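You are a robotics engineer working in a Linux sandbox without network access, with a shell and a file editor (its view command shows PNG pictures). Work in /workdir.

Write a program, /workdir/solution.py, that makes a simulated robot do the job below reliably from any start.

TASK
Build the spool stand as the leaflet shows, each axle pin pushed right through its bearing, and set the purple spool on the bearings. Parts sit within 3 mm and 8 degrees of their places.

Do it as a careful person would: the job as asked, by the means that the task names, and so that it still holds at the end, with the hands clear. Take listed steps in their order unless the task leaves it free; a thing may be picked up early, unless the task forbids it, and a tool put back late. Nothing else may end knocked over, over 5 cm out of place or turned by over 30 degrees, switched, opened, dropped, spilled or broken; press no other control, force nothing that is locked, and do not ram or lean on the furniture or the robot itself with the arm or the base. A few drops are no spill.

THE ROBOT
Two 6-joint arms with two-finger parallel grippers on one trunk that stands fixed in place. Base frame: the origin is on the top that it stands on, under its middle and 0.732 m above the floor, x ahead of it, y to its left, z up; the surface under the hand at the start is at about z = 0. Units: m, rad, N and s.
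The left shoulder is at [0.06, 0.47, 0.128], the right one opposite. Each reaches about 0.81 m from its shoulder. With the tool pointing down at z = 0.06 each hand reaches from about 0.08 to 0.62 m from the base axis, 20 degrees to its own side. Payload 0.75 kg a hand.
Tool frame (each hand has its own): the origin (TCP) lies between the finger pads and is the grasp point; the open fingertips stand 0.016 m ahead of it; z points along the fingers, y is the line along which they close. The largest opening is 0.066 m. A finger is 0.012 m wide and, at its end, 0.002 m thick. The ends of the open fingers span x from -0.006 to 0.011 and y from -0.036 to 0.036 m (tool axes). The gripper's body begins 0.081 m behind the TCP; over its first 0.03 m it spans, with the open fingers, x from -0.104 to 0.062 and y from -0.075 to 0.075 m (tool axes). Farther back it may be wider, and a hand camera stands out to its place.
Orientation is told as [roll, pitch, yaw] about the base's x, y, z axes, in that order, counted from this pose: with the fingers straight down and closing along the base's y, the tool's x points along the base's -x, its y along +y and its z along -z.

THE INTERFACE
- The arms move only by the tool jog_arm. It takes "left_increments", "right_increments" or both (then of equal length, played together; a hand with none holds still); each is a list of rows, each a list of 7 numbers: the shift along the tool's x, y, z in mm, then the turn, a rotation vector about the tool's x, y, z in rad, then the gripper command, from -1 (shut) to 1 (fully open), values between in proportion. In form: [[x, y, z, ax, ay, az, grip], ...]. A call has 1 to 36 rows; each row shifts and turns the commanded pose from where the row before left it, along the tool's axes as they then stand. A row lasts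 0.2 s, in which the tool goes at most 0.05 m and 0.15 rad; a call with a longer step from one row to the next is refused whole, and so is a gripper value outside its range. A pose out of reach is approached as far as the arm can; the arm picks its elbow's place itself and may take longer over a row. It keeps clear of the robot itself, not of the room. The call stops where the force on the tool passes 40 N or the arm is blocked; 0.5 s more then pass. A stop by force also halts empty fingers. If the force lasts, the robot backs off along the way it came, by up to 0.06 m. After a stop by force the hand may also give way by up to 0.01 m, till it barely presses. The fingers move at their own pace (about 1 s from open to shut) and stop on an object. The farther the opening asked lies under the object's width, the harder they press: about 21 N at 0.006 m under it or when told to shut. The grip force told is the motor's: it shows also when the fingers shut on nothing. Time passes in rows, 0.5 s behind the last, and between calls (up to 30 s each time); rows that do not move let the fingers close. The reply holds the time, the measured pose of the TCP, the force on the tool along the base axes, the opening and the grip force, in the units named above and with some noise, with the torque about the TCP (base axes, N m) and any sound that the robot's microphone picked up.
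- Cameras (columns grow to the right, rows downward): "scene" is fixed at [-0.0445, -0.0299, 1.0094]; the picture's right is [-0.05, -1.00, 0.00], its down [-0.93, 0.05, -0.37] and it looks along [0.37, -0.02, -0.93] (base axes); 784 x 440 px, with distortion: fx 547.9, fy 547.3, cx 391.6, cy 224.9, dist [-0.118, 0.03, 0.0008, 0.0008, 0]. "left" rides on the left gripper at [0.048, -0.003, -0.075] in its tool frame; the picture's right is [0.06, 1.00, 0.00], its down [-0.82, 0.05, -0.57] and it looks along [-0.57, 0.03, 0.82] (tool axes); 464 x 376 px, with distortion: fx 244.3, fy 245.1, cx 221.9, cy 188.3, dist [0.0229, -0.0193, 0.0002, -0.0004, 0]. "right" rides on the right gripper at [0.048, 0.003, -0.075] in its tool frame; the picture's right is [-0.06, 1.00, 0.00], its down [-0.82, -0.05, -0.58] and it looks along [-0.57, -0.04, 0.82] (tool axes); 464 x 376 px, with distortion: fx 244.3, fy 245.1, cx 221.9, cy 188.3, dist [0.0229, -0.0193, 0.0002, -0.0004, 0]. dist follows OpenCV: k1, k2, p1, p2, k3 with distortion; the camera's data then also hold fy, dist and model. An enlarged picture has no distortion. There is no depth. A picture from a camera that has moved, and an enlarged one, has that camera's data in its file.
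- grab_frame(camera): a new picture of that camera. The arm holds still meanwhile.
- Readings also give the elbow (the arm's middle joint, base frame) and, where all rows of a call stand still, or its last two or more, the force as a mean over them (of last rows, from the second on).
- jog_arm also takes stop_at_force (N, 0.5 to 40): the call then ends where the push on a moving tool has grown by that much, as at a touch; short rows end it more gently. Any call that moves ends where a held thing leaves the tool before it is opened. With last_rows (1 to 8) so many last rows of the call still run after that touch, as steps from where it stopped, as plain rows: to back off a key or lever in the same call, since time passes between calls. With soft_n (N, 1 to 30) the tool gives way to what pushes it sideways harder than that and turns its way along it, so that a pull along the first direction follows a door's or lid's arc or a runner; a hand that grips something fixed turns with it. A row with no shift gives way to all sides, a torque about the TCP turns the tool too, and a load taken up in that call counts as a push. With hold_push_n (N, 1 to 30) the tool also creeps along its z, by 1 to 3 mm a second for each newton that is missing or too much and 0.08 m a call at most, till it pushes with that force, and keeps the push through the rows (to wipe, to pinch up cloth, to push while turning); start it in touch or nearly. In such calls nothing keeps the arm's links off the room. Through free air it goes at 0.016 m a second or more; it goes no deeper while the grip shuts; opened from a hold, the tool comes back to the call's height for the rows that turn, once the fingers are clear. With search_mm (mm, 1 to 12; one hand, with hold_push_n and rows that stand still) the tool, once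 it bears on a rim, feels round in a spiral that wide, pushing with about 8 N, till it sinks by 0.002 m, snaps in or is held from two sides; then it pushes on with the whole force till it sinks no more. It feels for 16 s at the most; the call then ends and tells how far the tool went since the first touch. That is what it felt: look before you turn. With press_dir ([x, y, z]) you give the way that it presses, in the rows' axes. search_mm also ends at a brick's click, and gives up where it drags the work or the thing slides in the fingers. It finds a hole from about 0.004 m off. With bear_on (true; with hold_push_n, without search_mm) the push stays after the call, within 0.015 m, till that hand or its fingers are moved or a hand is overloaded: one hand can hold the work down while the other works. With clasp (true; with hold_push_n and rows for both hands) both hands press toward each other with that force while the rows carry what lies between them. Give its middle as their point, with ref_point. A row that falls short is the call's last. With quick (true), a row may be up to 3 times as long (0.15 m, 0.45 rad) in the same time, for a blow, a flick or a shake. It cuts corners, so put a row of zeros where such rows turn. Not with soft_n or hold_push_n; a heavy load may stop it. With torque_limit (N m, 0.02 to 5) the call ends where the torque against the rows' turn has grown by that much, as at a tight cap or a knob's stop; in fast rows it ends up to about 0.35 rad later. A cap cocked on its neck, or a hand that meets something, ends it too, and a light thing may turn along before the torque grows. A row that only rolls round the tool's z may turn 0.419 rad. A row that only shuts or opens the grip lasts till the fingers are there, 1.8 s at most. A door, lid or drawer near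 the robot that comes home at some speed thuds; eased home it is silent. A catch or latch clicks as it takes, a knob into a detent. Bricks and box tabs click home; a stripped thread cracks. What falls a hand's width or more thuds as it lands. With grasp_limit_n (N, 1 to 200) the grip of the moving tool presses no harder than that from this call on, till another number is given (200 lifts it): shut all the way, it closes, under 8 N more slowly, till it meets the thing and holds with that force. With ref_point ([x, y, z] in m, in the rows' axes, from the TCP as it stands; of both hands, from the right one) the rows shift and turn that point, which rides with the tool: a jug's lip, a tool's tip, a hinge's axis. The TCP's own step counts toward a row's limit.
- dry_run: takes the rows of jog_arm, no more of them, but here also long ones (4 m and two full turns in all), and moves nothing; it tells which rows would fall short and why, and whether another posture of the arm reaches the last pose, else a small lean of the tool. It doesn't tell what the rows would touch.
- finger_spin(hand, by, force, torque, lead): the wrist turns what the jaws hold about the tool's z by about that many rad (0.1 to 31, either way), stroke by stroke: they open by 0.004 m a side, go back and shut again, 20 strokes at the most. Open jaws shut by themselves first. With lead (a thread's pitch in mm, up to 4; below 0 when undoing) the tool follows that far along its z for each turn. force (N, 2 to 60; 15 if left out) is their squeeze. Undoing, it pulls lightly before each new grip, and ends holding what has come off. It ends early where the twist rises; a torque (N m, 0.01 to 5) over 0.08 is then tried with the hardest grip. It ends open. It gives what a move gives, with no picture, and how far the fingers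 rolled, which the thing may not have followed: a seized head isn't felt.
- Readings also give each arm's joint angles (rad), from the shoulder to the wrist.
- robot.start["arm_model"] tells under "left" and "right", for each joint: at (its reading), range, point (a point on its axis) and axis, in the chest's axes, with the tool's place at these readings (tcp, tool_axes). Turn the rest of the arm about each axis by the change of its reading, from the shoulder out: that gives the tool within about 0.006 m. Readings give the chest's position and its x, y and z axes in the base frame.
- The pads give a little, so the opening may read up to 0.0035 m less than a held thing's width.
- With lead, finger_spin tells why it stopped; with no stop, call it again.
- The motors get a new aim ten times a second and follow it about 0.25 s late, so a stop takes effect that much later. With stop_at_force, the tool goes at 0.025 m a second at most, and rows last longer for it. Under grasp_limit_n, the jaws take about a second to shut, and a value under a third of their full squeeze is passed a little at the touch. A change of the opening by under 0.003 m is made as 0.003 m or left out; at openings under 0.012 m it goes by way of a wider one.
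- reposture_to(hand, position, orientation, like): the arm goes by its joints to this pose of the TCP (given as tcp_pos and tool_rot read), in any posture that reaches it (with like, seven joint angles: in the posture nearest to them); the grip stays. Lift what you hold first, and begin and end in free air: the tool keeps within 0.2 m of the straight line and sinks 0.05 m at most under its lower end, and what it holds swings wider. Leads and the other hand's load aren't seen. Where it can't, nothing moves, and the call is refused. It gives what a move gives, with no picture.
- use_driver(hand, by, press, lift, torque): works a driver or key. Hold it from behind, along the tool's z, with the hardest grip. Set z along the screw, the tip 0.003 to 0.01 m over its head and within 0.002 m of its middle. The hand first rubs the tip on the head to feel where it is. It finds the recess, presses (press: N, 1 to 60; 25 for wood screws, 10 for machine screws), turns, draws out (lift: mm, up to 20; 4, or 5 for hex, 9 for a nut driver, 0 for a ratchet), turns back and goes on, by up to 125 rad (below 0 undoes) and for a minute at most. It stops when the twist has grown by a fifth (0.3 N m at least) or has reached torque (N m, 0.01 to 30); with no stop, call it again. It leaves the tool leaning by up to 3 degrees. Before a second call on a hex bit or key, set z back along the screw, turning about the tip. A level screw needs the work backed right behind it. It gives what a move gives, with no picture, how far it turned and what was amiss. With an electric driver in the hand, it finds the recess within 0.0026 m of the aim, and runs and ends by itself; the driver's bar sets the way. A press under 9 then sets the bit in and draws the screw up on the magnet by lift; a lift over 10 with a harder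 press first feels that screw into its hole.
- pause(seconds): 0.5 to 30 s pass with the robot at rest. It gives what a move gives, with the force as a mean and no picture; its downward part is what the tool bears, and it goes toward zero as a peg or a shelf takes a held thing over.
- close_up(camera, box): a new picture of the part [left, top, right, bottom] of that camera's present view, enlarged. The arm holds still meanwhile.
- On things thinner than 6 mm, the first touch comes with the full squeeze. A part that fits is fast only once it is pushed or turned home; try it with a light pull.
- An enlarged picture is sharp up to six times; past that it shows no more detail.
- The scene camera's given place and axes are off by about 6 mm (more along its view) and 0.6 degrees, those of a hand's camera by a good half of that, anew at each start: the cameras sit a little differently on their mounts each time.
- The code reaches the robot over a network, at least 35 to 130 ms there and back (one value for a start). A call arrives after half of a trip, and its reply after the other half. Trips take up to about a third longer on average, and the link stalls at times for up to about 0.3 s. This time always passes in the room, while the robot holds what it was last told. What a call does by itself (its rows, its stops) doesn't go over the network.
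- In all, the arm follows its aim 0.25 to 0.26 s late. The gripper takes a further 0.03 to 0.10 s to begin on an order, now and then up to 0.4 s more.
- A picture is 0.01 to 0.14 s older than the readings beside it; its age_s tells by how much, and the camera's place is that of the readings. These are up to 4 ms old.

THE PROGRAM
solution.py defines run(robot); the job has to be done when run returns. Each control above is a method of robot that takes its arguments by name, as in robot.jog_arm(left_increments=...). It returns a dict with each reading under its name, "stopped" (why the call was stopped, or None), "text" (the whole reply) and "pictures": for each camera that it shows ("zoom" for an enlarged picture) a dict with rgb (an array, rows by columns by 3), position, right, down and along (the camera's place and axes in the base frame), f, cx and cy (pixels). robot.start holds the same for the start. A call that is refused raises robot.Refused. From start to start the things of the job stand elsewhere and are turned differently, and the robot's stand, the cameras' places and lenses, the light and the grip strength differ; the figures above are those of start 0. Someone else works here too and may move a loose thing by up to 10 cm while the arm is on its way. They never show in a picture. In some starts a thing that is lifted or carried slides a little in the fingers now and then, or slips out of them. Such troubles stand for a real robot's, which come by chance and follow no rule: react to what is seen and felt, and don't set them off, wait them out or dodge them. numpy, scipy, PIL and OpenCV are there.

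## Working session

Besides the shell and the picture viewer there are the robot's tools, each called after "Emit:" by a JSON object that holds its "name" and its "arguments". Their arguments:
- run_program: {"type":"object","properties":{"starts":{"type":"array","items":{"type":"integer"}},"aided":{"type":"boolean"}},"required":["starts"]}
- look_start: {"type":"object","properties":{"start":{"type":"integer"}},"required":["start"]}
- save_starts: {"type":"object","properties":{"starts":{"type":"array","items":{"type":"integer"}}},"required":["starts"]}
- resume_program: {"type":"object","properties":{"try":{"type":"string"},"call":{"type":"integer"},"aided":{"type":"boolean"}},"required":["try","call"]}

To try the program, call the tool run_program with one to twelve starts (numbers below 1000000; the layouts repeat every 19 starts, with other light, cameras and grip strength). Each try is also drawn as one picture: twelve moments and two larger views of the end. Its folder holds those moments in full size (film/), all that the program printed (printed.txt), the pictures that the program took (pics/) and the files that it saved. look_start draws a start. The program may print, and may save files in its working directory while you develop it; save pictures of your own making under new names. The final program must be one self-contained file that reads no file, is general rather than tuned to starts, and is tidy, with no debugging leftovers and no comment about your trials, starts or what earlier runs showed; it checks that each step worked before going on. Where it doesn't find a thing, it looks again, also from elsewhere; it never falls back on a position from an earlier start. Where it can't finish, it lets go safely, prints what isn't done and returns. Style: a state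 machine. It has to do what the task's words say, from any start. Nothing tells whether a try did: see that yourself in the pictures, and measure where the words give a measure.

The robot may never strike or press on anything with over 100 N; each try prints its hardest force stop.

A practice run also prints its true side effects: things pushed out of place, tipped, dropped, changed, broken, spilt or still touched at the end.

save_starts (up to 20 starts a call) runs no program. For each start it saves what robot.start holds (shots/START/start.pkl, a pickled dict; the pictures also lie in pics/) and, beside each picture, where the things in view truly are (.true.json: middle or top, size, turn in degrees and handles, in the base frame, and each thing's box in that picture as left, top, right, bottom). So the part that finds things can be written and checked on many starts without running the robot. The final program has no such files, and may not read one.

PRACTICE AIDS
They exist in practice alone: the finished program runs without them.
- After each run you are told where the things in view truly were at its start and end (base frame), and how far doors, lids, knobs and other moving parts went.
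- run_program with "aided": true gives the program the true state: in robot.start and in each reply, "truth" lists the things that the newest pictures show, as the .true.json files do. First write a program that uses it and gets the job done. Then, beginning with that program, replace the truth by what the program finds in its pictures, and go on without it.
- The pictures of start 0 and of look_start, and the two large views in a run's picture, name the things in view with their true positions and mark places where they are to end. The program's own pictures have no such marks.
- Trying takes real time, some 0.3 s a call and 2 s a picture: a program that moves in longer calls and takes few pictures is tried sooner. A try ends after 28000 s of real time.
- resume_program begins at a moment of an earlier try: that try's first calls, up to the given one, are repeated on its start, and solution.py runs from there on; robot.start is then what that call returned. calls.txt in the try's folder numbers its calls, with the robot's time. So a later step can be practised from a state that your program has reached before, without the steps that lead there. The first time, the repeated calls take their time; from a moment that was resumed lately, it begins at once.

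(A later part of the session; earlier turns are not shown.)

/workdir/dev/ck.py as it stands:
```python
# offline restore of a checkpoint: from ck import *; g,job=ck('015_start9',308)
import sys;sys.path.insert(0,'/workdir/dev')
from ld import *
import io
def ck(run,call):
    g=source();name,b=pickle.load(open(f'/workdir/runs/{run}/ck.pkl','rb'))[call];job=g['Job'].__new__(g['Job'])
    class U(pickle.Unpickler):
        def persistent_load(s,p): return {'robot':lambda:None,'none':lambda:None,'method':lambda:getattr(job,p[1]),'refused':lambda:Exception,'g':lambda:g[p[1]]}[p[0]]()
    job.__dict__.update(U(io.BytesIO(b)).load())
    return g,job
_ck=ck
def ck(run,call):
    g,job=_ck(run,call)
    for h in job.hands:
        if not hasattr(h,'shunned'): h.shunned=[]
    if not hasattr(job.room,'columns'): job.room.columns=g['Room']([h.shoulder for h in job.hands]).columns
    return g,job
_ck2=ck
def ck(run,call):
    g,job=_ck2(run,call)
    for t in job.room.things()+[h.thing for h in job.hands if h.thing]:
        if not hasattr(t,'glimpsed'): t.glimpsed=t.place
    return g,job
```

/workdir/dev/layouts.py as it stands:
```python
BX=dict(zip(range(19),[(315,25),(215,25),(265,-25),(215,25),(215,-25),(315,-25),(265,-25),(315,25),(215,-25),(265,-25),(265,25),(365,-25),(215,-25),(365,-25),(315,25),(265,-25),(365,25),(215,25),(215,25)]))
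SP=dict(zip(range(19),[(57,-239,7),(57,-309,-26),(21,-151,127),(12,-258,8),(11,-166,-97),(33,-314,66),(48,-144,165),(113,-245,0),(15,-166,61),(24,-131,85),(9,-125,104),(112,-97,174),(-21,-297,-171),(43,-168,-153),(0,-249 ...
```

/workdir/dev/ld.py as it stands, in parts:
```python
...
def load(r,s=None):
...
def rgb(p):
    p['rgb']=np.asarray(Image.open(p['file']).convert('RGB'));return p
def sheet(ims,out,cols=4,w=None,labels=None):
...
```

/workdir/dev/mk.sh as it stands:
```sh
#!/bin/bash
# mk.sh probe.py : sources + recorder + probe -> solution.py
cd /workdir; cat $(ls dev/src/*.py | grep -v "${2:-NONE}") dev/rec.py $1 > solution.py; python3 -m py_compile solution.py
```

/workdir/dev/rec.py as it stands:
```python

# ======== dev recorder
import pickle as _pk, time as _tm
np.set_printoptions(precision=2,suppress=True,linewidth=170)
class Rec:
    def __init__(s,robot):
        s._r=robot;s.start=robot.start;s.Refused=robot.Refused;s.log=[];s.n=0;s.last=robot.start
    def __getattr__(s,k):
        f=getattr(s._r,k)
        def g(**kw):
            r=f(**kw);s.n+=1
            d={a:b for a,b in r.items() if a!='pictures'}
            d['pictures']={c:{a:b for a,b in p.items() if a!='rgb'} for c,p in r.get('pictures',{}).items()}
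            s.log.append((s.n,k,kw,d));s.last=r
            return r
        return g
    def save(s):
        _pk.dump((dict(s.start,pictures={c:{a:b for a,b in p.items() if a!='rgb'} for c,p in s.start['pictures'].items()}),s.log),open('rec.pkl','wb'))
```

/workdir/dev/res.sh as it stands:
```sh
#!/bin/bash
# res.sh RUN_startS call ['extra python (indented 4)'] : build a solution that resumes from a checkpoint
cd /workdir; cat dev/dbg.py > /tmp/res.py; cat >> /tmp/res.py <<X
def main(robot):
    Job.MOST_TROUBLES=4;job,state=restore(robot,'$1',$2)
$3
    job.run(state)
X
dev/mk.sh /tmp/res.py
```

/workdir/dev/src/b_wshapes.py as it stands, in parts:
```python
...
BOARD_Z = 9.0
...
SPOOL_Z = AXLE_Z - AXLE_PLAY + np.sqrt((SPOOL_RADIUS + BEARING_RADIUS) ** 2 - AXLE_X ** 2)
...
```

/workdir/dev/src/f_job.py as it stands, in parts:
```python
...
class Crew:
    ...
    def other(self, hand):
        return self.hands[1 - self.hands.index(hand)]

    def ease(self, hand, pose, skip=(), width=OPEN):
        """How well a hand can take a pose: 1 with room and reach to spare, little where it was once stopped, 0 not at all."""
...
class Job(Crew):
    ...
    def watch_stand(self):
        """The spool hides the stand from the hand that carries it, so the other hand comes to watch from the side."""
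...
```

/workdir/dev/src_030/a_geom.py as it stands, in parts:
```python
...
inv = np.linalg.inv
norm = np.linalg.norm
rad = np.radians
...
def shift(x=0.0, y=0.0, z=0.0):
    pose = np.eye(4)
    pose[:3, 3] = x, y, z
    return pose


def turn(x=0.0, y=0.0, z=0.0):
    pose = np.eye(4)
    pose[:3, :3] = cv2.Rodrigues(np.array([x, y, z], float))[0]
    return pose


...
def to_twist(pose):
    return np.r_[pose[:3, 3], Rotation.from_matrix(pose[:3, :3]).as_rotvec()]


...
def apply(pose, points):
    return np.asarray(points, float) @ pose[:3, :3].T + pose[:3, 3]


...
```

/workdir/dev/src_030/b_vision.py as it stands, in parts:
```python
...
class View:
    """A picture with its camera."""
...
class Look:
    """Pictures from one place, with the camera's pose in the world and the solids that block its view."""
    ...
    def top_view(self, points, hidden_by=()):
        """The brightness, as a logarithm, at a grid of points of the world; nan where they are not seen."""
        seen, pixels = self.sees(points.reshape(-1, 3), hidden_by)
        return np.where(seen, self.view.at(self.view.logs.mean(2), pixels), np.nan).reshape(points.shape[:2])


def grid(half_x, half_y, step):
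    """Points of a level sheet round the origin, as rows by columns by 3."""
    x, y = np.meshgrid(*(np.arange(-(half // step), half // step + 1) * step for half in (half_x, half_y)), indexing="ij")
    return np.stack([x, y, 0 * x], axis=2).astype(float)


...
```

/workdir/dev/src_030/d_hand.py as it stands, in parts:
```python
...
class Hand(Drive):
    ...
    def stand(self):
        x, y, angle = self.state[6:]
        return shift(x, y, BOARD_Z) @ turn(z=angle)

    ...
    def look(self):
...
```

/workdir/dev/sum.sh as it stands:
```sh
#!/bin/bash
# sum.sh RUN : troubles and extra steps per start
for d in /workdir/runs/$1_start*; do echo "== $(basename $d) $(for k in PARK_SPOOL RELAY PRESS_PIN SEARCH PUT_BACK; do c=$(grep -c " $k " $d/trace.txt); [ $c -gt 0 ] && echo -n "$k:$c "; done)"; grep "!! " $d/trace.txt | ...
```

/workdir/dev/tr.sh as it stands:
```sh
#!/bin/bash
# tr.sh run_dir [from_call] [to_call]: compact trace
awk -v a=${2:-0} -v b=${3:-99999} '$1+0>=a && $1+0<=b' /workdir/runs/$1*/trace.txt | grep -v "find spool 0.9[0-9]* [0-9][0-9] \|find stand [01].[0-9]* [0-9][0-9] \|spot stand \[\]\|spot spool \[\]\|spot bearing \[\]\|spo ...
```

```bash
cd /workdir/dev; export OMP_NUM_THREADS=1; cat > t_watch.py <<'E'
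from ck import *
from layouts import *
import time
class Stop(Exception): pass
for run,call in (('030_start35',433),('030_start35',478)):
  g,job=ck(run,call);globals().update({k:v for k,v in g.items() if k[0]!='_'})
  room=job.room;job.see_held_spool=lambda *a:None;job.hand.look=lambda:None
  def travel(hand,pose,op=None): raise Stop(pose)
  job.travel=travel
  for bx,by in sorted(set(BX.values())|{(200,40),(380,40),(380,-40),(200,-40)}):
    o=[]
    for a in (-6,0,6):
        room.stand.place=shift(bx,by,9)@turn(z=rad(a));room.board=shift(bx+10,by,9);job.helper=room.helper=None;t=time.time()
        try: job.watch_stand()
        except Stop as s:
            pose=s.args[0];w=job.other(job.hand);e=(inv(room.stand.place@shift(z=SPOOL_Z+30))@pose@inv(w.tip_in_camera))[:3,3]
            o.append(f"{np.degrees(np.arccos(abs(e[1])/norm(e))):.0f}@{norm(e):.0f} e{job.ease(w,pose):.2f} {time.time()-t:.1f}s")
        except Trouble as t: o.append(str(t))
    print(bx,by,o)
E
python t_watch.py
```

```text
200 -40 ['51@249 e1.00 0.1s', '39@249 e1.00 0.1s', '39@249 e1.00 0.1s']
200 40 ['47@199 e1.00 0.1s', '48@224 e1.00 0.1s', '48@224 e1.00 0.1s']
215 -25 ['51@249 e1.00 0.1s', '51@249 e1.00 0.1s', '39@249 e1.00 0.1s']
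215 25 ['51@249 e1.00 0.1s', '51@249 e1.00 0.1s', '51@249 e1.00 0.1s']
265 -25 ['51@249 e1.00 0.1s', '51@249 e1.00 0.1s', '51@249 e1.00 0.1s']
265 25 ['47@199 e1.00 0.1s', '47@199 e1.00 0.1s', '48@224 e1.00 0.1s']
315 -25 ['51@249 e1.00 0.1s', '51@249 e1.00 0.1s', '51@249 e1.00 0.1s']
315 25 ['38@249 e1.00 0.2s', '47@199 e1.00 0.1s', '47@199 e1.00 0.1s']
365 -25 ['39@249 e1.00 0.1s', '39@249 e1.00 0.1s', '39@249 e1.00 0.1s']
365 25 ['38@249 e1.00 0.4s', '43@213 e1.00 0.2s', '38@249 e1.00 0.2s']
380 -40 ['39@249 e1.00 0.1s', '39@249 e1.00 0.1s', '39@249 e1.00 0.1s']
380 40 ['43@213 e0.91 0.5s', '43@213 e1.00 0.3s', '47@199 e1.00 0.2s']
200 -40 ['51@249 e1.00 0.1s', '39@249 e1.00 0.1s', '39@249 e1.00 0.1s']
200 40 ['47@199 e1.00 0.1s', '48@224 e1.00 0.1s', '48@224 e1.00 0.1s']
215 -25 ['51@249 e1.00 0.1s', '51@249 e1.00 0.1s', '39@249 e1.00 0.1s']
215 25 ['51@249 e1.00 0.1s', '51@249 e1.00 0.1s', '51@249 e1.00 0.1s']
265 -25 ['51@249 e1.00 0.1s', '51@249 e1.00 0.1s', '51@249 e1.00 0.1s']
265 25 ['47@199 e1.00 0.1s', '47@199 e1.00 0.1s', '47@199 e1.00 0.1s']
315 -25 ['51@249 e1.00 0.1s', '51@249 e1.00 0.1s', '51@249 e1.00 0.1s']
315 25 ['38@249 e1.00 0.2s', '47@199 e1.00 0.1s', '47@199 e1.00 0.1s']
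365 -25 ['39@249 e1.00 0.1s', '39@249 e1.00 0.1s', '39@249 e1.00 0.1s']
365 25 ['38@249 e1.00 0.4s', '43@213 e1.00 0.2s', '48@224 e1.00 0.2s']
380 -40 ['39@249 e1.00 0.1s', '39@249 e1.00 0.1s', '39@249 e1.00 0.1s']
380 40 ['43@213 e0.91 0.5s', '43@213 e1.00 0.3s', '47@199 e1.00 0.2s']
```

```bash
cd /workdir; export OMP_NUM_THREADS=1; dev/res.sh 030_start38 80 '    job.overview=job.scene_look();job.park_spool();job.room.cradle=None;job.overview=job.scene_look();job.find_cradle=lambda h:None;job.thing=job.room.spool;job.locate();job.grasp();job.park_spool();job.finish();return'; tail -5 solution.py
```

```text
    Job.MOST_TROUBLES=6;job=Job(robot);job.run(job.survey)
def main(robot):
    Job.MOST_TROUBLES=4;job,state=restore(robot,'030_start38',80)
    job.overview=job.scene_look();job.park_spool();job.room.cradle=None;job.overview=job.scene_look();job.find_cradle=lambda h:None;job.thing=job.room.spool;job.locate();job.grasp();job.park_spool();job.finish();return
    job.run(state)
```

Emit:
{"name": "resume_program", "arguments": {"try": "030_start38", "call": 80}}

```text
start 38: the program ran to its end; ended at 177 s after 25 calls; force stops 0; side effects: none; picture: runs/031_start38/film.png
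truly, at the start (base frame, m): ball bearing middle [0.383, 0.315, 0.02], turned 0.0 degrees; axle pin middle [0.271, 0.315, 0.017], turned -90.0 degrees; ball bearing middle [0.383, 0.267, 0.02], turned 0.0 degrees; axle pin middle [0.271, 0.263, 0.017], turned -90.0 degrees; ball bearing middle [0.383, 0.219, 0.02], turned 0.0 degrees; axle pin middle [0.271, 0.211, 0.017], turned -90.0 degrees; ball bearing middle [0.383, 0.171, 0.02], turned 0.0 degrees; axle pin middle [0.271, 0.159, 0.017], turned -90.0 degrees; small filament spool middle [0.372, -0.214, 0.079], turned 7.0 degrees; stand base middle [0.315, 0.025, 0.022], turned -90.0 degrees; stand kit board middle [0.325, 0.025, 0.009], turned -90.0 degrees; spool stand leaflet middle [0.591, -0.045, 0.133], turned -90.0 degrees
truly, at the end (base frame, m): ball bearing middle [0.383, 0.315, 0.02], turned 0.0 degrees; axle pin middle [0.271, 0.315, 0.017], turned -90.0 degrees; ball bearing middle [0.383, 0.267, 0.02], turned 0.0 degrees; axle pin middle [0.271, 0.263, 0.017], turned -90.0 degrees; ball bearing middle [0.279, -0.006, 0.026], turned -1.0 degrees; axle pin middle [0.271, 0.211, 0.017], turned -90.0 degrees; ball bearing middle [0.352, -0.007, 0.026], turned 0.0 degrees; axle pin middle [0.271, 0.159, 0.017], turned -90.0 degrees; small filament spool middle [0.367, -0.284, 0.079], turned 91.0 degrees
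Not done: 2 bearing(s), 4 pin(s), 1 spool not in place.
calls 105
```

```bash
cd /workdir; dev/tr.sh 031_start38
```

```text
81 PARK_SPOOL right t 
84 find_chocks 0.48358142 0
84 cradle [29.1 -213.7 70 0 0 1.3]
85 find spool 0.92 205 at [279.2 -471.1 199.4 -0.3 0.3 -0.3] moved [0.5 -0.1 0.5 -0.2 0 -0.3]
86 settle True [0.5 -0.8 1.7 0.1 -0.5 -0.1] q [0.71 0.14 1.66 0.12 1.36 0.74]
87 go [-4 -0.7 -2.6 -0.3 0.6 -0.1] w 49.8 [11.9 9.7 5.3]
88 grip 66 -> 65.7
90 LOCATE right t 
92 find spool 0.89 164 at [346.8 -196.8 78.5 -0.8 0.1 0.6] moved [-0.2 -0.7 -0.5 -0.8 0.1 0.6]
92 GRASP right t 
94 settle True [-0.7 -0.4 -1.7 0 0.1 -0.1] q [0.71 0.16 1.68 0.11 1.32 0.74]
95 grip 0 -> 49.8
96 go [0.6 -0.2 3.1 0.1 -0.3 0.3] w 49.8 [1.3 1.2 -4.8]
96 PARK_SPOOL right t 160.8
97 find spool 1.0 212 at [346.1 -196.7 96.8 -0.2 0.4 -0 ] moved [1.1 -0.1 0.8 -0.2 0 -0.3]
101 settle True [-0.6 0.1 0.8 -0.1 -0.1 -0.1] q [0.49 0.03 1.8 0.12 1.33 0.51]
102 go [-0.4 -0.1 -0.8 -0 0.1 -0 ] w 49.8 [2.9 0.3 -2.6]
103 grip 66 -> 65.7
104 FINISH right t 173.3
```

View /workdir/runs/031_start38/film.png

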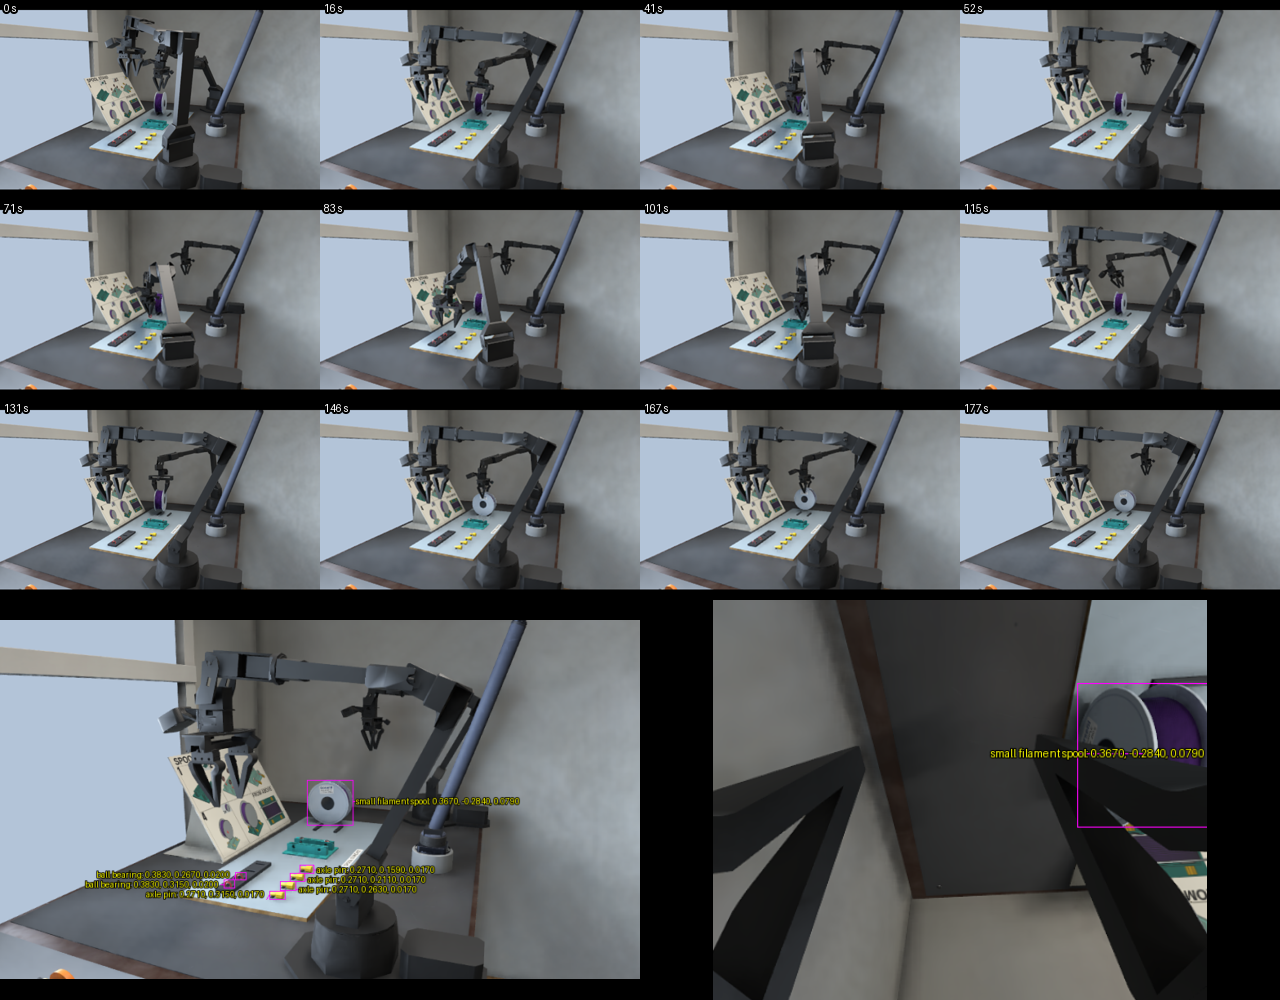

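```bash
cd /workdir; export OMP_NUM_THREADS=1; dev/mk.sh dev/dbg.py
```

```text
(no output)
```

Emit:
{"name": "run_program", "arguments": {"starts": [38,40,41,42,43,44,45,46,47,48,49,50]}}

```text
start 38: the program ran to its end; ended at 617 s after 381 calls; force stops 0; side effects: none; picture: runs/032_start38/film.png
truly, at the start (base frame, m): ball bearing middle [0.383, 0.315, 0.02], turned 0.0 degrees; axle pin middle [0.271, 0.315, 0.017], turned -90.0 degrees; ball bearing middle [0.383, 0.267, 0.02], turned 0.0 degrees; axle pin middle [0.271, 0.263, 0.017], turned -90.0 degrees; ball bearing middle [0.383, 0.219, 0.02], turned 0.0 degrees; axle pin middle [0.271, 0.211, 0.017], turned -90.0 degrees; ball bearing middle [0.383, 0.171, 0.02], turned 0.0 degrees; axle pin middle [0.271, 0.159, 0.017], turned -90.0 degrees; small filament spool middle [0.372, -0.214, 0.079], turned 7.0 degrees; stand base middle [0.315, 0.025, 0.022], turned -90.0 degrees; stand kit board middle [0.325, 0.025, 0.009], turned -90.0 degrees; spool stand leaflet middle [0.591, -0.045, 0.133], turned -90.0 degrees
truly, at the end (base frame, m): ball bearing middle [0.282, 0.045, 0.026], turned 0.0 degrees; axle pin middle [0.282, 0.052, 0.026], turned -180.0 degrees; ball bearing middle [0.355, 0.045, 0.026], turned -179.0 degrees; axle pin middle [0.355, 0.052, 0.026], turned -180.0 degrees; small filament spool middle [0.319, 0.022, 0.098], turned 90.0 degrees
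The stand is built and the spool is on it.
calls 381

start 40: the program ran to its end; ended at 648 s after 404 calls; force stops 0; side effects: none; picture: runs/032_start40/film.png
truly, at the start (base frame, m): ball bearing middle [0.334, 0.265, 0.02], turned 0.0 degrees; axle pin middle [0.221, 0.265, 0.017], turned -90.0 degrees; ball bearing middle [0.334, 0.217, 0.02], turned 0.0 degrees; axle pin middle [0.221, 0.213, 0.017], turned -90.0 degrees; ball bearing middle [0.334, 0.169, 0.02], turned 0.0 degrees; axle pin middle [0.221, 0.161, 0.017], turned -90.0 degrees; ball bearing middle [0.334, 0.121, 0.02], turned 0.0 degrees; axle pin middle [0.221, 0.109, 0.017], turned -90.0 degrees; small filament spool middle [0.286, -0.176, 0.079], turned 127.0 degrees; stand base middle [0.265, -0.025, 0.022], turned -90.0 degrees; stand kit board middle [0.275, -0.025, 0.009], turned -90.0 degrees; spool stand leaflet middle [0.539, -0.011, 0.133], turned -90.0 degrees
truly, at the end (base frame, m): axle pin middle [0.231, 0.006, 0.026], turned -180.0 degrees; ball bearing middle [0.231, -0.047, 0.026], turned 180.0 degrees; axle pin middle [0.304, 0.006, 0.026], turned -180.0 degrees; ball bearing middle [0.231, -0.001, 0.026], turned 0.0 degrees; axle pin middle [0.231, -0.054, 0.026], turned 0.0 degrees; ball bearing middle [0.304, -0.001, 0.026], turned -1.0 degrees; small filament spool middle [0.267, -0.024, 0.098], turned 90.0 degrees
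The stand is built and the spool is on it.
calls 404

start 41: the program ran to its end; ended at 639 s after 388 calls; force stops 0; side effects: none; picture: runs/032_start41/film.png
truly, at the start (base frame, m): ball bearing middle [0.284, 0.315, 0.02], turned 0.0 degrees; axle pin middle [0.171, 0.315, 0.017], turned -90.0 degrees; ball bearing middle [0.284, 0.267, 0.02], turned 0.0 degrees; axle pin middle [0.171, 0.263, 0.017], turned -90.0 degrees; ball bearing middle [0.284, 0.219, 0.02], turned 0.0 degrees; axle pin middle [0.171, 0.211, 0.017], turned -90.0 degrees; ball bearing middle [0.284, 0.171, 0.02], turned 0.0 degrees; axle pin middle [0.171, 0.159, 0.017], turned -90.0 degrees; small filament spool middle [0.227, -0.233, 0.079], turned 8.0 degrees; spool stand leaflet middle [0.489, 0.025, 0.133], turned -90.0 degrees
truly, at the end (base frame, m): ball bearing middle [0.254, 0.049, 0.026], turned -178.0 degrees; axle pin middle [0.182, 0.055, 0.026], turned -179.0 degrees; ball bearing middle [0.182, 0.001, 0.026], turned 1.0 degrees; axle pin middle [0.254, 0.056, 0.026], turned -179.0 degrees; axle pin middle [0.182, -0.006, 0.026], turned 1.0 degrees; ball bearing middle [0.182, 0.048, 0.026], turned -179.0 degrees; small filament spool middle [0.218, 0.025, 0.098], turned 91.0 degrees
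The stand is built and the spool is on it.
calls 388

start 42: the program ran to its end; ended at 627 s after 379 calls; force stops 0; side effects: none; picture: runs/032_start42/film.png
truly, at the start (base frame, m): ball bearing middle [0.284, 0.265, 0.02], turned 0.0 degrees; axle pin middle [0.171, 0.265, 0.017], turned -90.0 degrees; ball bearing middle [0.284, 0.217, 0.02], turned 0.0 degrees; axle pin middle [0.171, 0.213, 0.017], turned -90.0 degrees; ball bearing middle [0.284, 0.169, 0.02], turned 0.0 degrees; axle pin middle [0.171, 0.161, 0.017], turned -90.0 degrees; ball bearing middle [0.284, 0.121, 0.02], turned 0.0 degrees; axle pin middle [0.171, 0.109, 0.017], turned -90.0 degrees; small filament spool middle [0.226, -0.191, 0.079], turned -97.0 degrees; stand base middle [0.215, -0.025, 0.022], turned -90.0 degrees; stand kit board middle [0.225, -0.025, 0.009], turned -90.0 degrees; spool stand leaflet middle [0.495, 0.014, 0.133], turned -89.0 degrees
truly, at the end (base frame, m): axle pin middle [0.182, 0.004, 0.026], turned -180.0 degrees; ball bearing middle [0.181, -0.002, 0.026], turned 180.0 degrees; axle pin middle [0.254, 0.004, 0.026], turned -180.0 degrees; ball bearing middle [0.254, -0.003, 0.026], turned 0.0 degrees; axle pin middle [0.182, -0.056, 0.026], turned 0.0 degrees; ball bearing middle [0.182, -0.049, 0.026], turned 2.0 degrees; axle pin middle [0.254, -0.056, 0.026], turned 0.0 degrees; small filament spool middle [0.218, -0.027, 0.098], turned -90.0 degrees
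The stand is built and the spool is on it.
calls 379

start 43: the program ran to its end; ended at 584 s after 349 calls; force stops 0; side effects: none; picture: runs/032_start43/film.png
truly, at the start (base frame, m): ball bearing middle [0.383, 0.265, 0.02], turned 0.0 degrees; axle pin middle [0.271, 0.265, 0.017], turned -90.0 degrees; ball bearing middle [0.383, 0.217, 0.02], turned 0.0 degrees; axle pin middle [0.271, 0.213, 0.017], turned -90.0 degrees; ball bearing middle [0.383, 0.169, 0.02], turned 0.0 degrees; axle pin middle [0.271, 0.161, 0.017], turned -90.0 degrees; ball bearing middle [0.384, 0.121, 0.02], turned 0.0 degrees; axle pin middle [0.271, 0.109, 0.017], turned -90.0 degrees; small filament spool middle [0.348, -0.339, 0.079], turned 66.0 degrees; stand base middle [0.315, -0.025, 0.022], turned -90.0 degrees; stand kit board middle [0.325, -0.025, 0.009], turned -90.0 degrees; spool stand leaflet middle [0.595, 0.07, 0.133], turned -89.0 degrees
truly, at the end (base frame, m): axle pin middle [0.28, 0.006, 0.026], turned -180.0 degrees; ball bearing middle [0.28, -0.001, 0.026], turned 180.0 degrees; axle pin middle [0.353, 0.006, 0.026], turned -180.0 degrees; ball bearing middle [0.353, -0.001, 0.026], turned 1.0 degrees; axle pin middle [0.281, -0.055, 0.026], turned 0.0 degrees; ball bearing middle [0.28, -0.048, 0.026], turned 3.0 degrees; axle pin middle [0.353, -0.054, 0.026], turned 0.0 degrees; small filament spool middle [0.317, -0.026, 0.098], turned 90.0 degrees
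The stand is built and the spool is on it.
calls 349

start 44: the program ran to its end; ended at 658 s after 399 calls; force stops 0; side effects: none; picture: runs/032_start44/film.png
truly, at the start (base frame, m): ball bearing middle [0.333, 0.265, 0.02], turned 0.0 degrees; axle pin middle [0.221, 0.265, 0.017], turned -90.0 degrees; ball bearing middle [0.333, 0.217, 0.02], turned 0.0 degrees; axle pin middle [0.221, 0.213, 0.017], turned -90.0 degrees; ball bearing middle [0.333, 0.169, 0.02], turned 0.0 degrees; axle pin middle [0.221, 0.161, 0.017], turned -90.0 degrees; ball bearing middle [0.334, 0.121, 0.02], turned 0.0 degrees; axle pin middle [0.221, 0.109, 0.017], turned -90.0 degrees; small filament spool middle [0.313, -0.169, 0.079], turned 165.0 degrees; stand base middle [0.265, -0.025, 0.022], turned -90.0 degrees; stand kit board middle [0.275, -0.025, 0.009], turned -90.0 degrees; spool stand leaflet middle [0.538, -0.01, 0.133], turned -90.0 degrees
truly, at the end (base frame, m): ball bearing middle [0.308, -0.009, 0.026], turned 1.0 degrees; axle pin middle [0.235, -0.003, 0.026], turned -180.0 degrees; ball bearing middle [0.235, -0.056, 0.026], turned 0.0 degrees; axle pin middle [0.308, -0.002, 0.026], turned -180.0 degrees; axle pin middle [0.235, -0.063, 0.026], turned 0.0 degrees; ball bearing middle [0.235, -0.009, 0.026], turned -1.0 degrees; small filament spool middle [0.272, -0.033, 0.098], turned 90.0 degrees
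The stand is built and the spool is on it.
calls 399

start 45: the program ran to its end; ended at 20 s after 11 calls; force stops 0; side effects: none; picture: runs/032_start45/film.png
truly, at the start (base frame, m): ball bearing middle [0.384, 0.315, 0.02], turned 0.0 degrees; axle pin middle [0.271, 0.315, 0.017], turned -90.0 degrees; ball bearing middle [0.384, 0.267, 0.02], turned 0.0 degrees; axle pin middle [0.271, 0.263, 0.017], turned -90.0 degrees; ball bearing middle [0.384, 0.219, 0.02], turned 0.0 degrees; axle pin middle [0.271, 0.211, 0.017], turned -90.0 degrees; ball bearing middle [0.384, 0.171, 0.02], turned 0.0 degrees; axle pin middle [0.271, 0.159, 0.017], turned -90.0 degrees; small filament spool middle [0.428, -0.22, 0.079], turned 0.0 degrees; stand base middle [0.315, 0.025, 0.022], turned -90.0 degrees; stand kit board middle [0.325, 0.025, 0.009], turned -90.0 degrees; spool stand leaflet middle [0.595, 0.012, 0.133], turned -92.0 degrees
truly, at the end (base frame, m): ball bearing middle [0.384, 0.315, 0.02], turned 0.0 degrees; axle pin middle [0.271, 0.315, 0.017], turned -90.0 degrees; ball bearing middle [0.384, 0.267, 0.02], turned 0.0 degrees; axle pin middle [0.271, 0.263, 0.017], turned -90.0 degrees; ball bearing middle [0.384, 0.219, 0.02], turned 0.0 degrees; axle pin middle [0.271, 0.211, 0.017], turned -90.0 degrees; ball bearing middle [0.384, 0.171, 0.02], turned 0.0 degrees; axle pin middle [0.271, 0.159, 0.017], turned -90.0 degrees; small filament spool middle [0.428, -0.22, 0.079], turned 0.0 degrees; stand base middle [0.315, 0.025, 0.022], turned -90.0 degrees; stand kit board middle [0.325, 0.025, 0.009], turned -90.0 degrees
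Trouble in search: no clear way for the right hand
Trouble in survey: no clear way for the right hand
Trouble in survey: no clear way for the right hand
Trouble in survey: no clear way for the right hand
Trouble in survey: no clear way for the right hand
Trouble in survey: no clear way for the right hand
Trouble in survey: no clear way for the right hand
The right hand stays where it is: no clear way for the right hand
Not done: 4 bearing(s), 4 pin(s), 1 spool not in place.
calls 11

start 46: the program ran to its end; ended at 662 s after 392 calls; force stops 0; side effects: none; picture: runs/032_start46/film.png
truly, at the start (base frame, m): ball bearing middle [0.284, 0.265, 0.02], turned 0.0 degrees; axle pin middle [0.171, 0.265, 0.017], turned -90.0 degrees; ball bearing middle [0.284, 0.217, 0.02], turned 0.0 degrees; axle pin middle [0.171, 0.213, 0.017], turned -90.0 degrees; ball bearing middle [0.284, 0.169, 0.02], turned 0.0 degrees; axle pin middle [0.171, 0.161, 0.017], turned -90.0 degrees; ball bearing middle [0.284, 0.121, 0.02], turned 0.0 degrees; axle pin middle [0.171, 0.109, 0.017], turned -90.0 degrees; small filament spool middle [0.23, -0.191, 0.079], turned 61.0 degrees; stand base middle [0.215, -0.025, 0.022], turned -90.0 degrees; stand kit board middle [0.225, -0.025, 0.009], turned -90.0 degrees; spool stand leaflet middle [0.491, 0.016, 0.133], turned -89.0 degrees
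truly, at the end (base frame, m): ball bearing middle [0.181, -0.008, 0.026], turned 1.0 degrees; axle pin middle [0.181, -0.001, 0.026], turned -180.0 degrees; ball bearing middle [0.254, -0.007, 0.026], turned 0.0 degrees; axle pin middle [0.253, -0.001, 0.026], turned -180.0 degrees; ball bearing middle [0.181, -0.055, 0.026], turned 1.0 degrees; axle pin middle [0.181, -0.061, 0.026], turned 0.0 degrees; small filament spool middle [0.217, -0.033, 0.098], turned 90.0 degrees
The stand is built and the spool is on it.
calls 392

start 47: the program ran to its end; ended at 586 s after 340 calls; force stops 0; side effects: none; picture: runs/032_start47/film.png
truly, at the start (base frame, m): ball bearing middle [0.333, 0.265, 0.02], turned 0.0 degrees; axle pin middle [0.221, 0.265, 0.017], turned -90.0 degrees; ball bearing middle [0.333, 0.217, 0.02], turned 0.0 degrees; axle pin middle [0.221, 0.213, 0.017], turned -90.0 degrees; ball bearing middle [0.333, 0.169, 0.02], turned 0.0 degrees; axle pin middle [0.221, 0.161, 0.017], turned -90.0 degrees; ball bearing middle [0.334, 0.121, 0.02], turned 0.0 degrees; axle pin middle [0.221, 0.109, 0.017], turned -90.0 degrees; small filament spool middle [0.289, -0.156, 0.079], turned 85.0 degrees; stand base middle [0.265, -0.025, 0.022], turned -90.0 degrees; stand kit board middle [0.275, -0.025, 0.009], turned -90.0 degrees; spool stand leaflet middle [0.542, -0.017, 0.133], turned -91.0 degrees
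truly, at the end (base frame, m): ball bearing middle [0.231, -0.002, 0.026], turned 0.0 degrees; axle pin middle [0.232, 0.005, 0.026], turned 180.0 degrees; ball bearing middle [0.304, -0.002, 0.026], turned -1.0 degrees; axle pin middle [0.304, 0.005, 0.026], turned 180.0 degrees; ball bearing middle [0.231, -0.049, 0.026], turned 2.0 degrees; axle pin middle [0.231, -0.056, 0.026], turned 0.0 degrees; ball bearing middle [0.304, -0.049, 0.026], turned 180.0 degrees; axle pin middle [0.304, -0.056, 0.026], turned 0.0 degrees; small filament spool middle [0.268, -0.026, 0.098], turned 90.0 degrees
The stand is built and the spool is on it.
calls 340

start 48: the program ran to its end; ended at 706 s after 421 calls; force stops 0; side effects: none; picture: runs/032_start48/film.png
truly, at the start (base frame, m): ball bearing middle [0.334, 0.315, 0.02], turned 0.0 degrees; axle pin middle [0.221, 0.315, 0.017], turned -90.0 degrees; ball bearing middle [0.334, 0.267, 0.02], turned 0.0 degrees; axle pin middle [0.221, 0.263, 0.017], turned -90.0 degrees; ball bearing middle [0.334, 0.219, 0.02], turned 0.0 degrees; axle pin middle [0.221, 0.211, 0.017], turned -90.0 degrees; ball bearing middle [0.334, 0.171, 0.02], turned 0.0 degrees; axle pin middle [0.221, 0.159, 0.017], turned -90.0 degrees; small filament spool middle [0.274, -0.1, 0.079], turned 104.0 degrees; stand base middle [0.265, 0.025, 0.022], turned -90.0 degrees; stand kit board middle [0.275, 0.025, 0.009], turned -90.0 degrees; spool stand leaflet middle [0.543, 0.042, 0.133], turned -92.0 degrees
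truly, at the end (base frame, m): axle pin middle [0.231, 0.058, 0.026], turned 180.0 degrees; ball bearing middle [0.304, 0.052, 0.026], turned 0.0 degrees; axle pin middle [0.304, 0.058, 0.026], turned -180.0 degrees; ball bearing middle [0.304, 0.004, 0.026], turned 0.0 degrees; axle pin middle [0.304, -0.002, 0.026], turned 0.0 degrees; ball bearing middle [0.231, 0.051, 0.026], turned 0.0 degrees; axle pin middle [0.231, -0.002, 0.026], turned 0.0 degrees; small filament spool middle [0.268, 0.029, 0.098], turned -90.0 degrees
The stand is built and the spool is on it.
calls 421

start 49: the program ran to its end; ended at 662 s after 384 calls; force stops 0; side effects: none; picture: runs/032_start49/film.png
truly, at the start (base frame, m): ball bearing middle [0.434, 0.265, 0.02], turned 0.0 degrees; axle pin middle [0.321, 0.265, 0.017], turned -90.0 degrees; ball bearing middle [0.434, 0.217, 0.02], turned 0.0 degrees; axle pin middle [0.321, 0.213, 0.017], turned -90.0 degrees; ball bearing middle [0.434, 0.169, 0.02], turned 0.0 degrees; axle pin middle [0.321, 0.161, 0.017], turned -90.0 degrees; axle pin middle [0.321, 0.109, 0.017], turned -90.0 degrees; small filament spool middle [0.477, -0.122, 0.079], turned 173.0 degrees; stand base middle [0.365, -0.025, 0.022], turned -90.0 degrees; stand kit board middle [0.375, -0.025, 0.009], turned -90.0 degrees; spool stand leaflet middle [0.637, -0.024, 0.133], turned -90.0 degrees
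truly, at the end (base frame, m): ball bearing middle [0.333, 0.001, 0.026], turned 1.0 degrees; axle pin middle [0.333, 0.008, 0.026], turned 180.0 degrees; ball bearing middle [0.406, 0.001, 0.026], turned 0.0 degrees; axle pin middle [0.406, 0.007, 0.026], turned 180.0 degrees; axle pin middle [0.333, -0.053, 0.026], turned 0.0 degrees; axle pin middle [0.405, -0.054, 0.026], turned 0.0 degrees; small filament spool middle [0.369, -0.025, 0.098], turned 90.0 degrees
The stand is built and the spool is on it.
calls 384

start 50: the program ran to its end; ended at 583 s after 360 calls; force stops 0; side effects: none; picture: runs/032_start50/film.png
truly, at the start (base frame, m): ball bearing middle [0.283, 0.265, 0.02], turned 0.0 degrees; axle pin middle [0.171, 0.265, 0.017], turned -90.0 degrees; ball bearing middle [0.283, 0.217, 0.02], turned 0.0 degrees; axle pin middle [0.171, 0.213, 0.017], turned -90.0 degrees; ball bearing middle [0.283, 0.169, 0.02], turned 0.0 degrees; axle pin middle [0.171, 0.161, 0.017], turned -90.0 degrees; ball bearing middle [0.284, 0.121, 0.02], turned 0.0 degrees; axle pin middle [0.171, 0.109, 0.017], turned -90.0 degrees; small filament spool middle [0.194, -0.322, 0.079], turned -170.0 degrees; spool stand leaflet middle [0.498, -0.042, 0.133], turned -89.0 degrees; stand base middle [0.215, -0.025, 0.022], turned -90.0 degrees; stand kit board middle [0.225, -0.025, 0.009], turned -90.0 degrees
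truly, at the end (base frame, m): ball bearing middle [0.182, 0.008, 0.026], turned 0.0 degrees; axle pin middle [0.182, 0.015, 0.026], turned 180.0 degrees; ball bearing middle [0.255, 0.008, 0.026], turned 0.0 degrees; axle pin middle [0.255, 0.015, 0.026], turned 180.0 degrees; ball bearing middle [0.181, -0.038, 0.026], turned 0.0 degrees; axle pin middle [0.182, -0.045, 0.026], turned 1.0 degrees; axle pin middle [0.254, -0.046, 0.026], turned 0.0 degrees; small filament spool middle [0.218, -0.016, 0.098], turned -90.0 degrees
Trouble in hold_stand: the fingertips do not stand on the stand's plate
The stand is built and the spool is on it.
calls 360
```

```bash
cd /workdir; dev/sum.sh 032; cat runs/032_start45/trace.txt | cut -c1-200 | head -30; cat runs/032_start45/calls.txt | cut -c1-200; grep -n -B12 -A8 '!!' runs/032_start50/trace.txt | cut -c1-170
```

```text
== 032_start38 RELAY:2 SEARCH:3 
== 032_start40 PARK_SPOOL:1 RELAY:2 SEARCH:4 
== 032_start41 RELAY:2 SEARCH:3 
== 032_start42 PARK_SPOOL:1 RELAY:2 SEARCH:3 
== 032_start43 RELAY:2 SEARCH:3 
== 032_start44 PARK_SPOOL:1 RELAY:2 PRESS_PIN:1 SEARCH:3 
== 032_start45 SEARCH:1 
11   !! Trouble('no clear way for the right hand')
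11   !! Trouble('no clear way for the right hand')
11   !! Trouble('no clear way for the right hand')
11   !! Trouble('no clear way for the right hand')
11   !! Trouble('no clear way for the right hand')
11   !! Trouble('no clear way for the right hand')
11   !! Trouble('no clear way for the right hand')
== 032_start46 PARK_SPOOL:1 RELAY:2 SEARCH:2 
== 032_start47 PARK_SPOOL:1 RELAY:2 SEARCH:2 
== 032_start48 PARK_SPOOL:1 RELAY:2 SEARCH:5 
== 032_start49 PARK_SPOOL:1 RELAY:2 SEARCH:4 
== 032_start50 RELAY:1 SEARCH:2 
232   !! Trouble("the fingertips do not stand on the stand's plate")
0 SURVEY None t 0.0
5    find_board 0.30767587 0
5    spot stand []
5    spot spool []
5 SEARCH None t 
6   rack [153.06 -62.23   9.  ]
7    spot stand []
7    spot spool []
9    spot stand []
9    spot spool []
11    spot stand []
11    spot spool []
11   !! Trouble('no clear way for the right hand')
11 RECOVER None t 
11 SURVEY None t 
11   !! Trouble('no clear way for the right hand')
11 RECOVER None t 
11 SURVEY None t 
11   !! Trouble('no clear way for the right hand')
11 RECOVER None t 
11 SURVEY None t 
11   !! Trouble('no clear way for the right hand')
11 RECOVER None t 
11 SURVEY None t 
11   !! Trouble('no clear way for the right hand')
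11 RECOVER None t 
11 SURVEY None t 
11   !! Trouble('no clear way for the right hand')
11 RECOVER None t 
11 SURVEY None t 
1 2.8 s jog_arm
2 3.6 s reposture_to
3 8.2 s jog_arm
4 9.0 s reposture_to
5 9.1 s grab_frame
6 9.8 s grab_frame
7 10.0 s grab_frame
8 15.2 s jog_arm
9 15.3 s grab_frame
10 20.4 s jog_arm
11 20.4 s grab_frame
219-216 LOCATE left t 
220-220    spot pin [(169, 215, 17, -90)]
221-220    find pin 0.99 177 at [168.7 215.1  16.6  -0.3  -0.4 -89.2] moved [-0.   0.   0.   0.1 -0.4  0.8]
222-220 GRASP left t 
223-223    settle True [-0.3  0.7 -0.3  0.4  0.4  0.2] q [ 1.5  -0.03  2.42 -0.53  0.78 -1.35]
224-224    grip 0 -> 14.1
225-225    go [-0.5 -1.  -0.1 -0.1 -0.  -0. ] w 14.1 [-1.2  1.1 -2.2]
226-225 HOLD_STAND left t 362.7
227-229    find stand 0.95 443 at [216.8 -20.2   9.2   0.1   0.1  -0.2] moved [-1.1  1.   0.2  0.1  0.1  0.1]
228-230    settle True [-1.1 -0.5 -1.3 -0.2  0.1 -0. ] q [1.16 0.25 1.88 0.1  0.8  2.66]
229-231    go [ -3.4  -6.3 -17.4  -2.2   0.8   0.3] w 0.0 [ 1.4  1.4 16.8]
230-232    bear [ 1.   3.2 19.3] [1.2, 2.86, 17.7] [220.1 -52.8  32.7]
231:232   !! Trouble("the fingertips do not stand on the stand's plate")
232-232 RECOVER left t 383.4
233-233    grip 0 -> 14.1
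234-234    go [ 0.5  0.3  0.2 -0.1 -0.2 -0.1] w 14.1 [-0.4  0.3 -0.8]
235-235    bear [1.6 2.2 0.9] [1.13, 0.75, 0.47] [220.  -52.6  32.9]
236-239    find stand 0.94 47 at [218.1 -16.    9.    0.    0.    0.1] moved [ 0.  -4.  -0.   0.   0.   0.1]
237-239    find spool 1.0 34 at [ 198.8 -317.5   79.    -0.    -0.   -80.7] moved [-0.7  1.3  0.   0.  -0.  -0.7]
238-239 HOLD_STAND left t 
239-243    find stand 0.98 436 at [218.1 -14.7   9.3   0.1   0.1  -0.1] moved [1.2 5.5 0.3 0.1 0.1 0.2]
```

View /workdir/runs/032_start45/film.png

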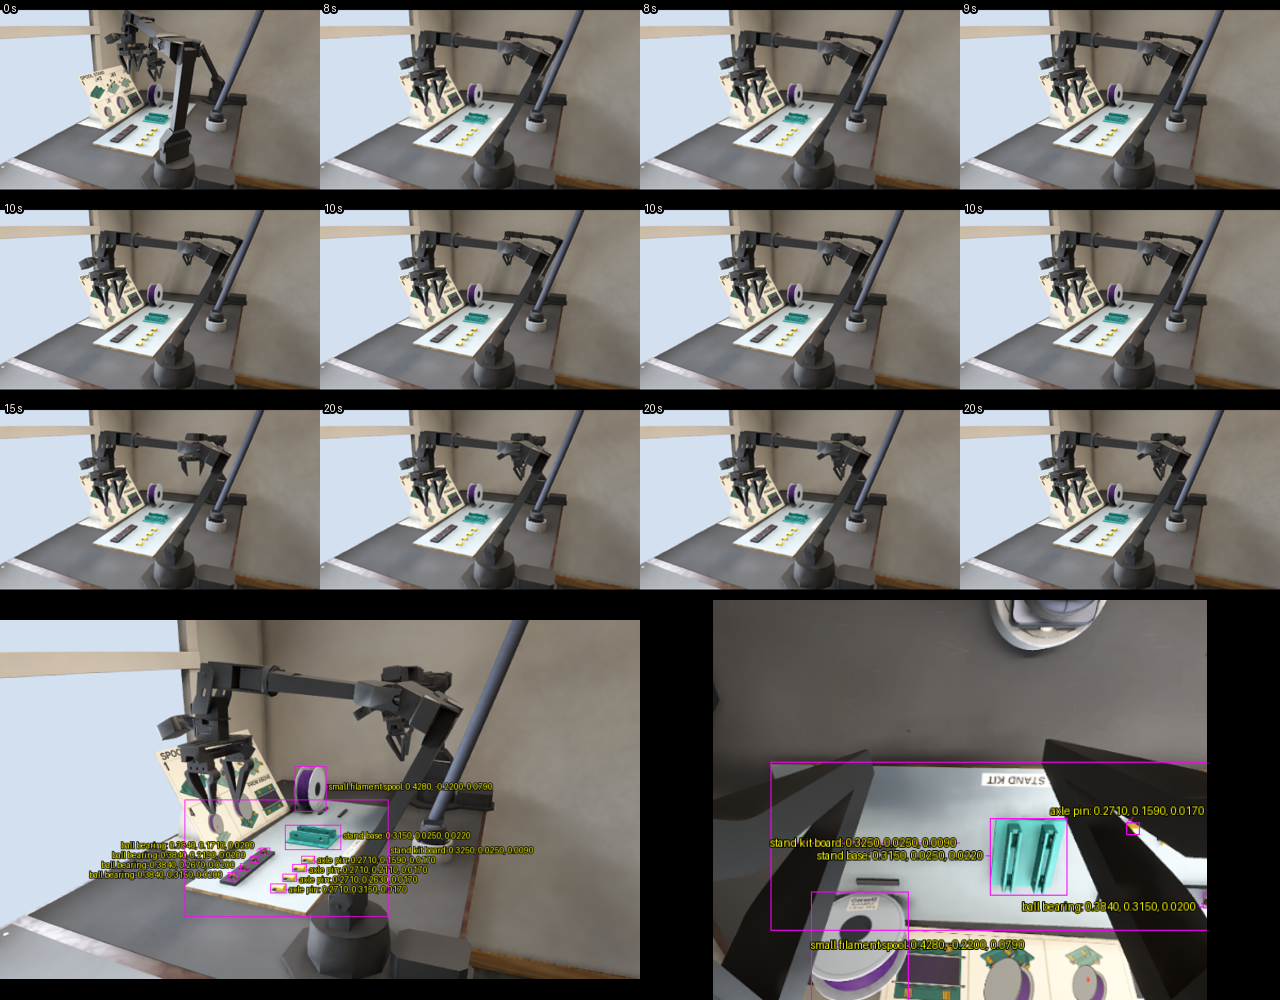

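```bash
cd /workdir/dev; export OMP_NUM_THREADS=1; cat t_scene.py; cat > /tmp/b.py <<'E'
import sys;sys.path.insert(0,'/workdir/dev')
from ck import *
import cv2
g,job=ck('032_start45',5);globals().update({k:v for k,v in g.items() if k[0]!='_'})
print(to_twist(job.room.board))
st,log,P=load('032',45);p=rgb([p for p in P if p['call']==5][0]);v=View(p);look=Look(v,v.pose)
points = grid(500, 700, 4) + [350, 0, BOARD_Z];t=look.top_view(points)
im=np.nan_to_num((t-3)/2.7*255).clip(0,255).astype(np.uint8);im=cv2.cvtColor(cv2.resize(im,None,fx=2,fy=2),cv2.COLOR_GRAY2RGB)
c=apply(job.room.board,[[-145,-350,0],[145,-350,0],[145,350,0],[-145,350,0]]);px=np.c_[(c[:,1]+700)/2,(c[:,0]+150)/2].astype(np.int32);cv2.polylines(im,[px],True,(255,0,0))
sheet([p['rgb'],im],'/tmp/a.png',2)
E
python /tmp/b.py
```

```text
import sys;sys.path.insert(0,'/workdir/dev')
from ld import *
from layouts import *
g=source();globals().update({k:v for k,v in g.items() if k[0]!='_'})
def cases():
    for s in list(range(19))+list(range(100,120)):
        yield s,pickle.load(open(f'/workdir/shots/{s}/start.pkl','rb'))['pictures']['scene']
    st,log,P=load(27,22);yield 22,rgb([q for q in P if q['call']==27][0])
for s,p in cases():
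    v=View(p);look=Look(v,v.pose);bx,by=BX[s%19];c,board=find_board(look);room=Room([]);room.board=board
    pts=apply(board,grid(BOARD_X-8,BOARD_Y-8,4));hid=STAND.placed(shift(bx,by,9))+SPOOL.placed(shift(bx+SP[s%19][0],by+SP[s%19][1],79)@turn(z=rad(SP[s%19][2]-90)))
    sc,pt,_=find_oblong(-look.top_view(pts,hid),pts,RACK_X,RACK_Y)
    print(s,round(c,2),(board[:2,3]-[bx+10,by]).round(),round(np.degrees(heading(board))),'rack',round(sc,2),(pt[:2]-[bx+69,by+218]).round(),end=' | ' if s%2==0 else '\n')
[ 50.   112.     9.     0.     0.     0.02]
```

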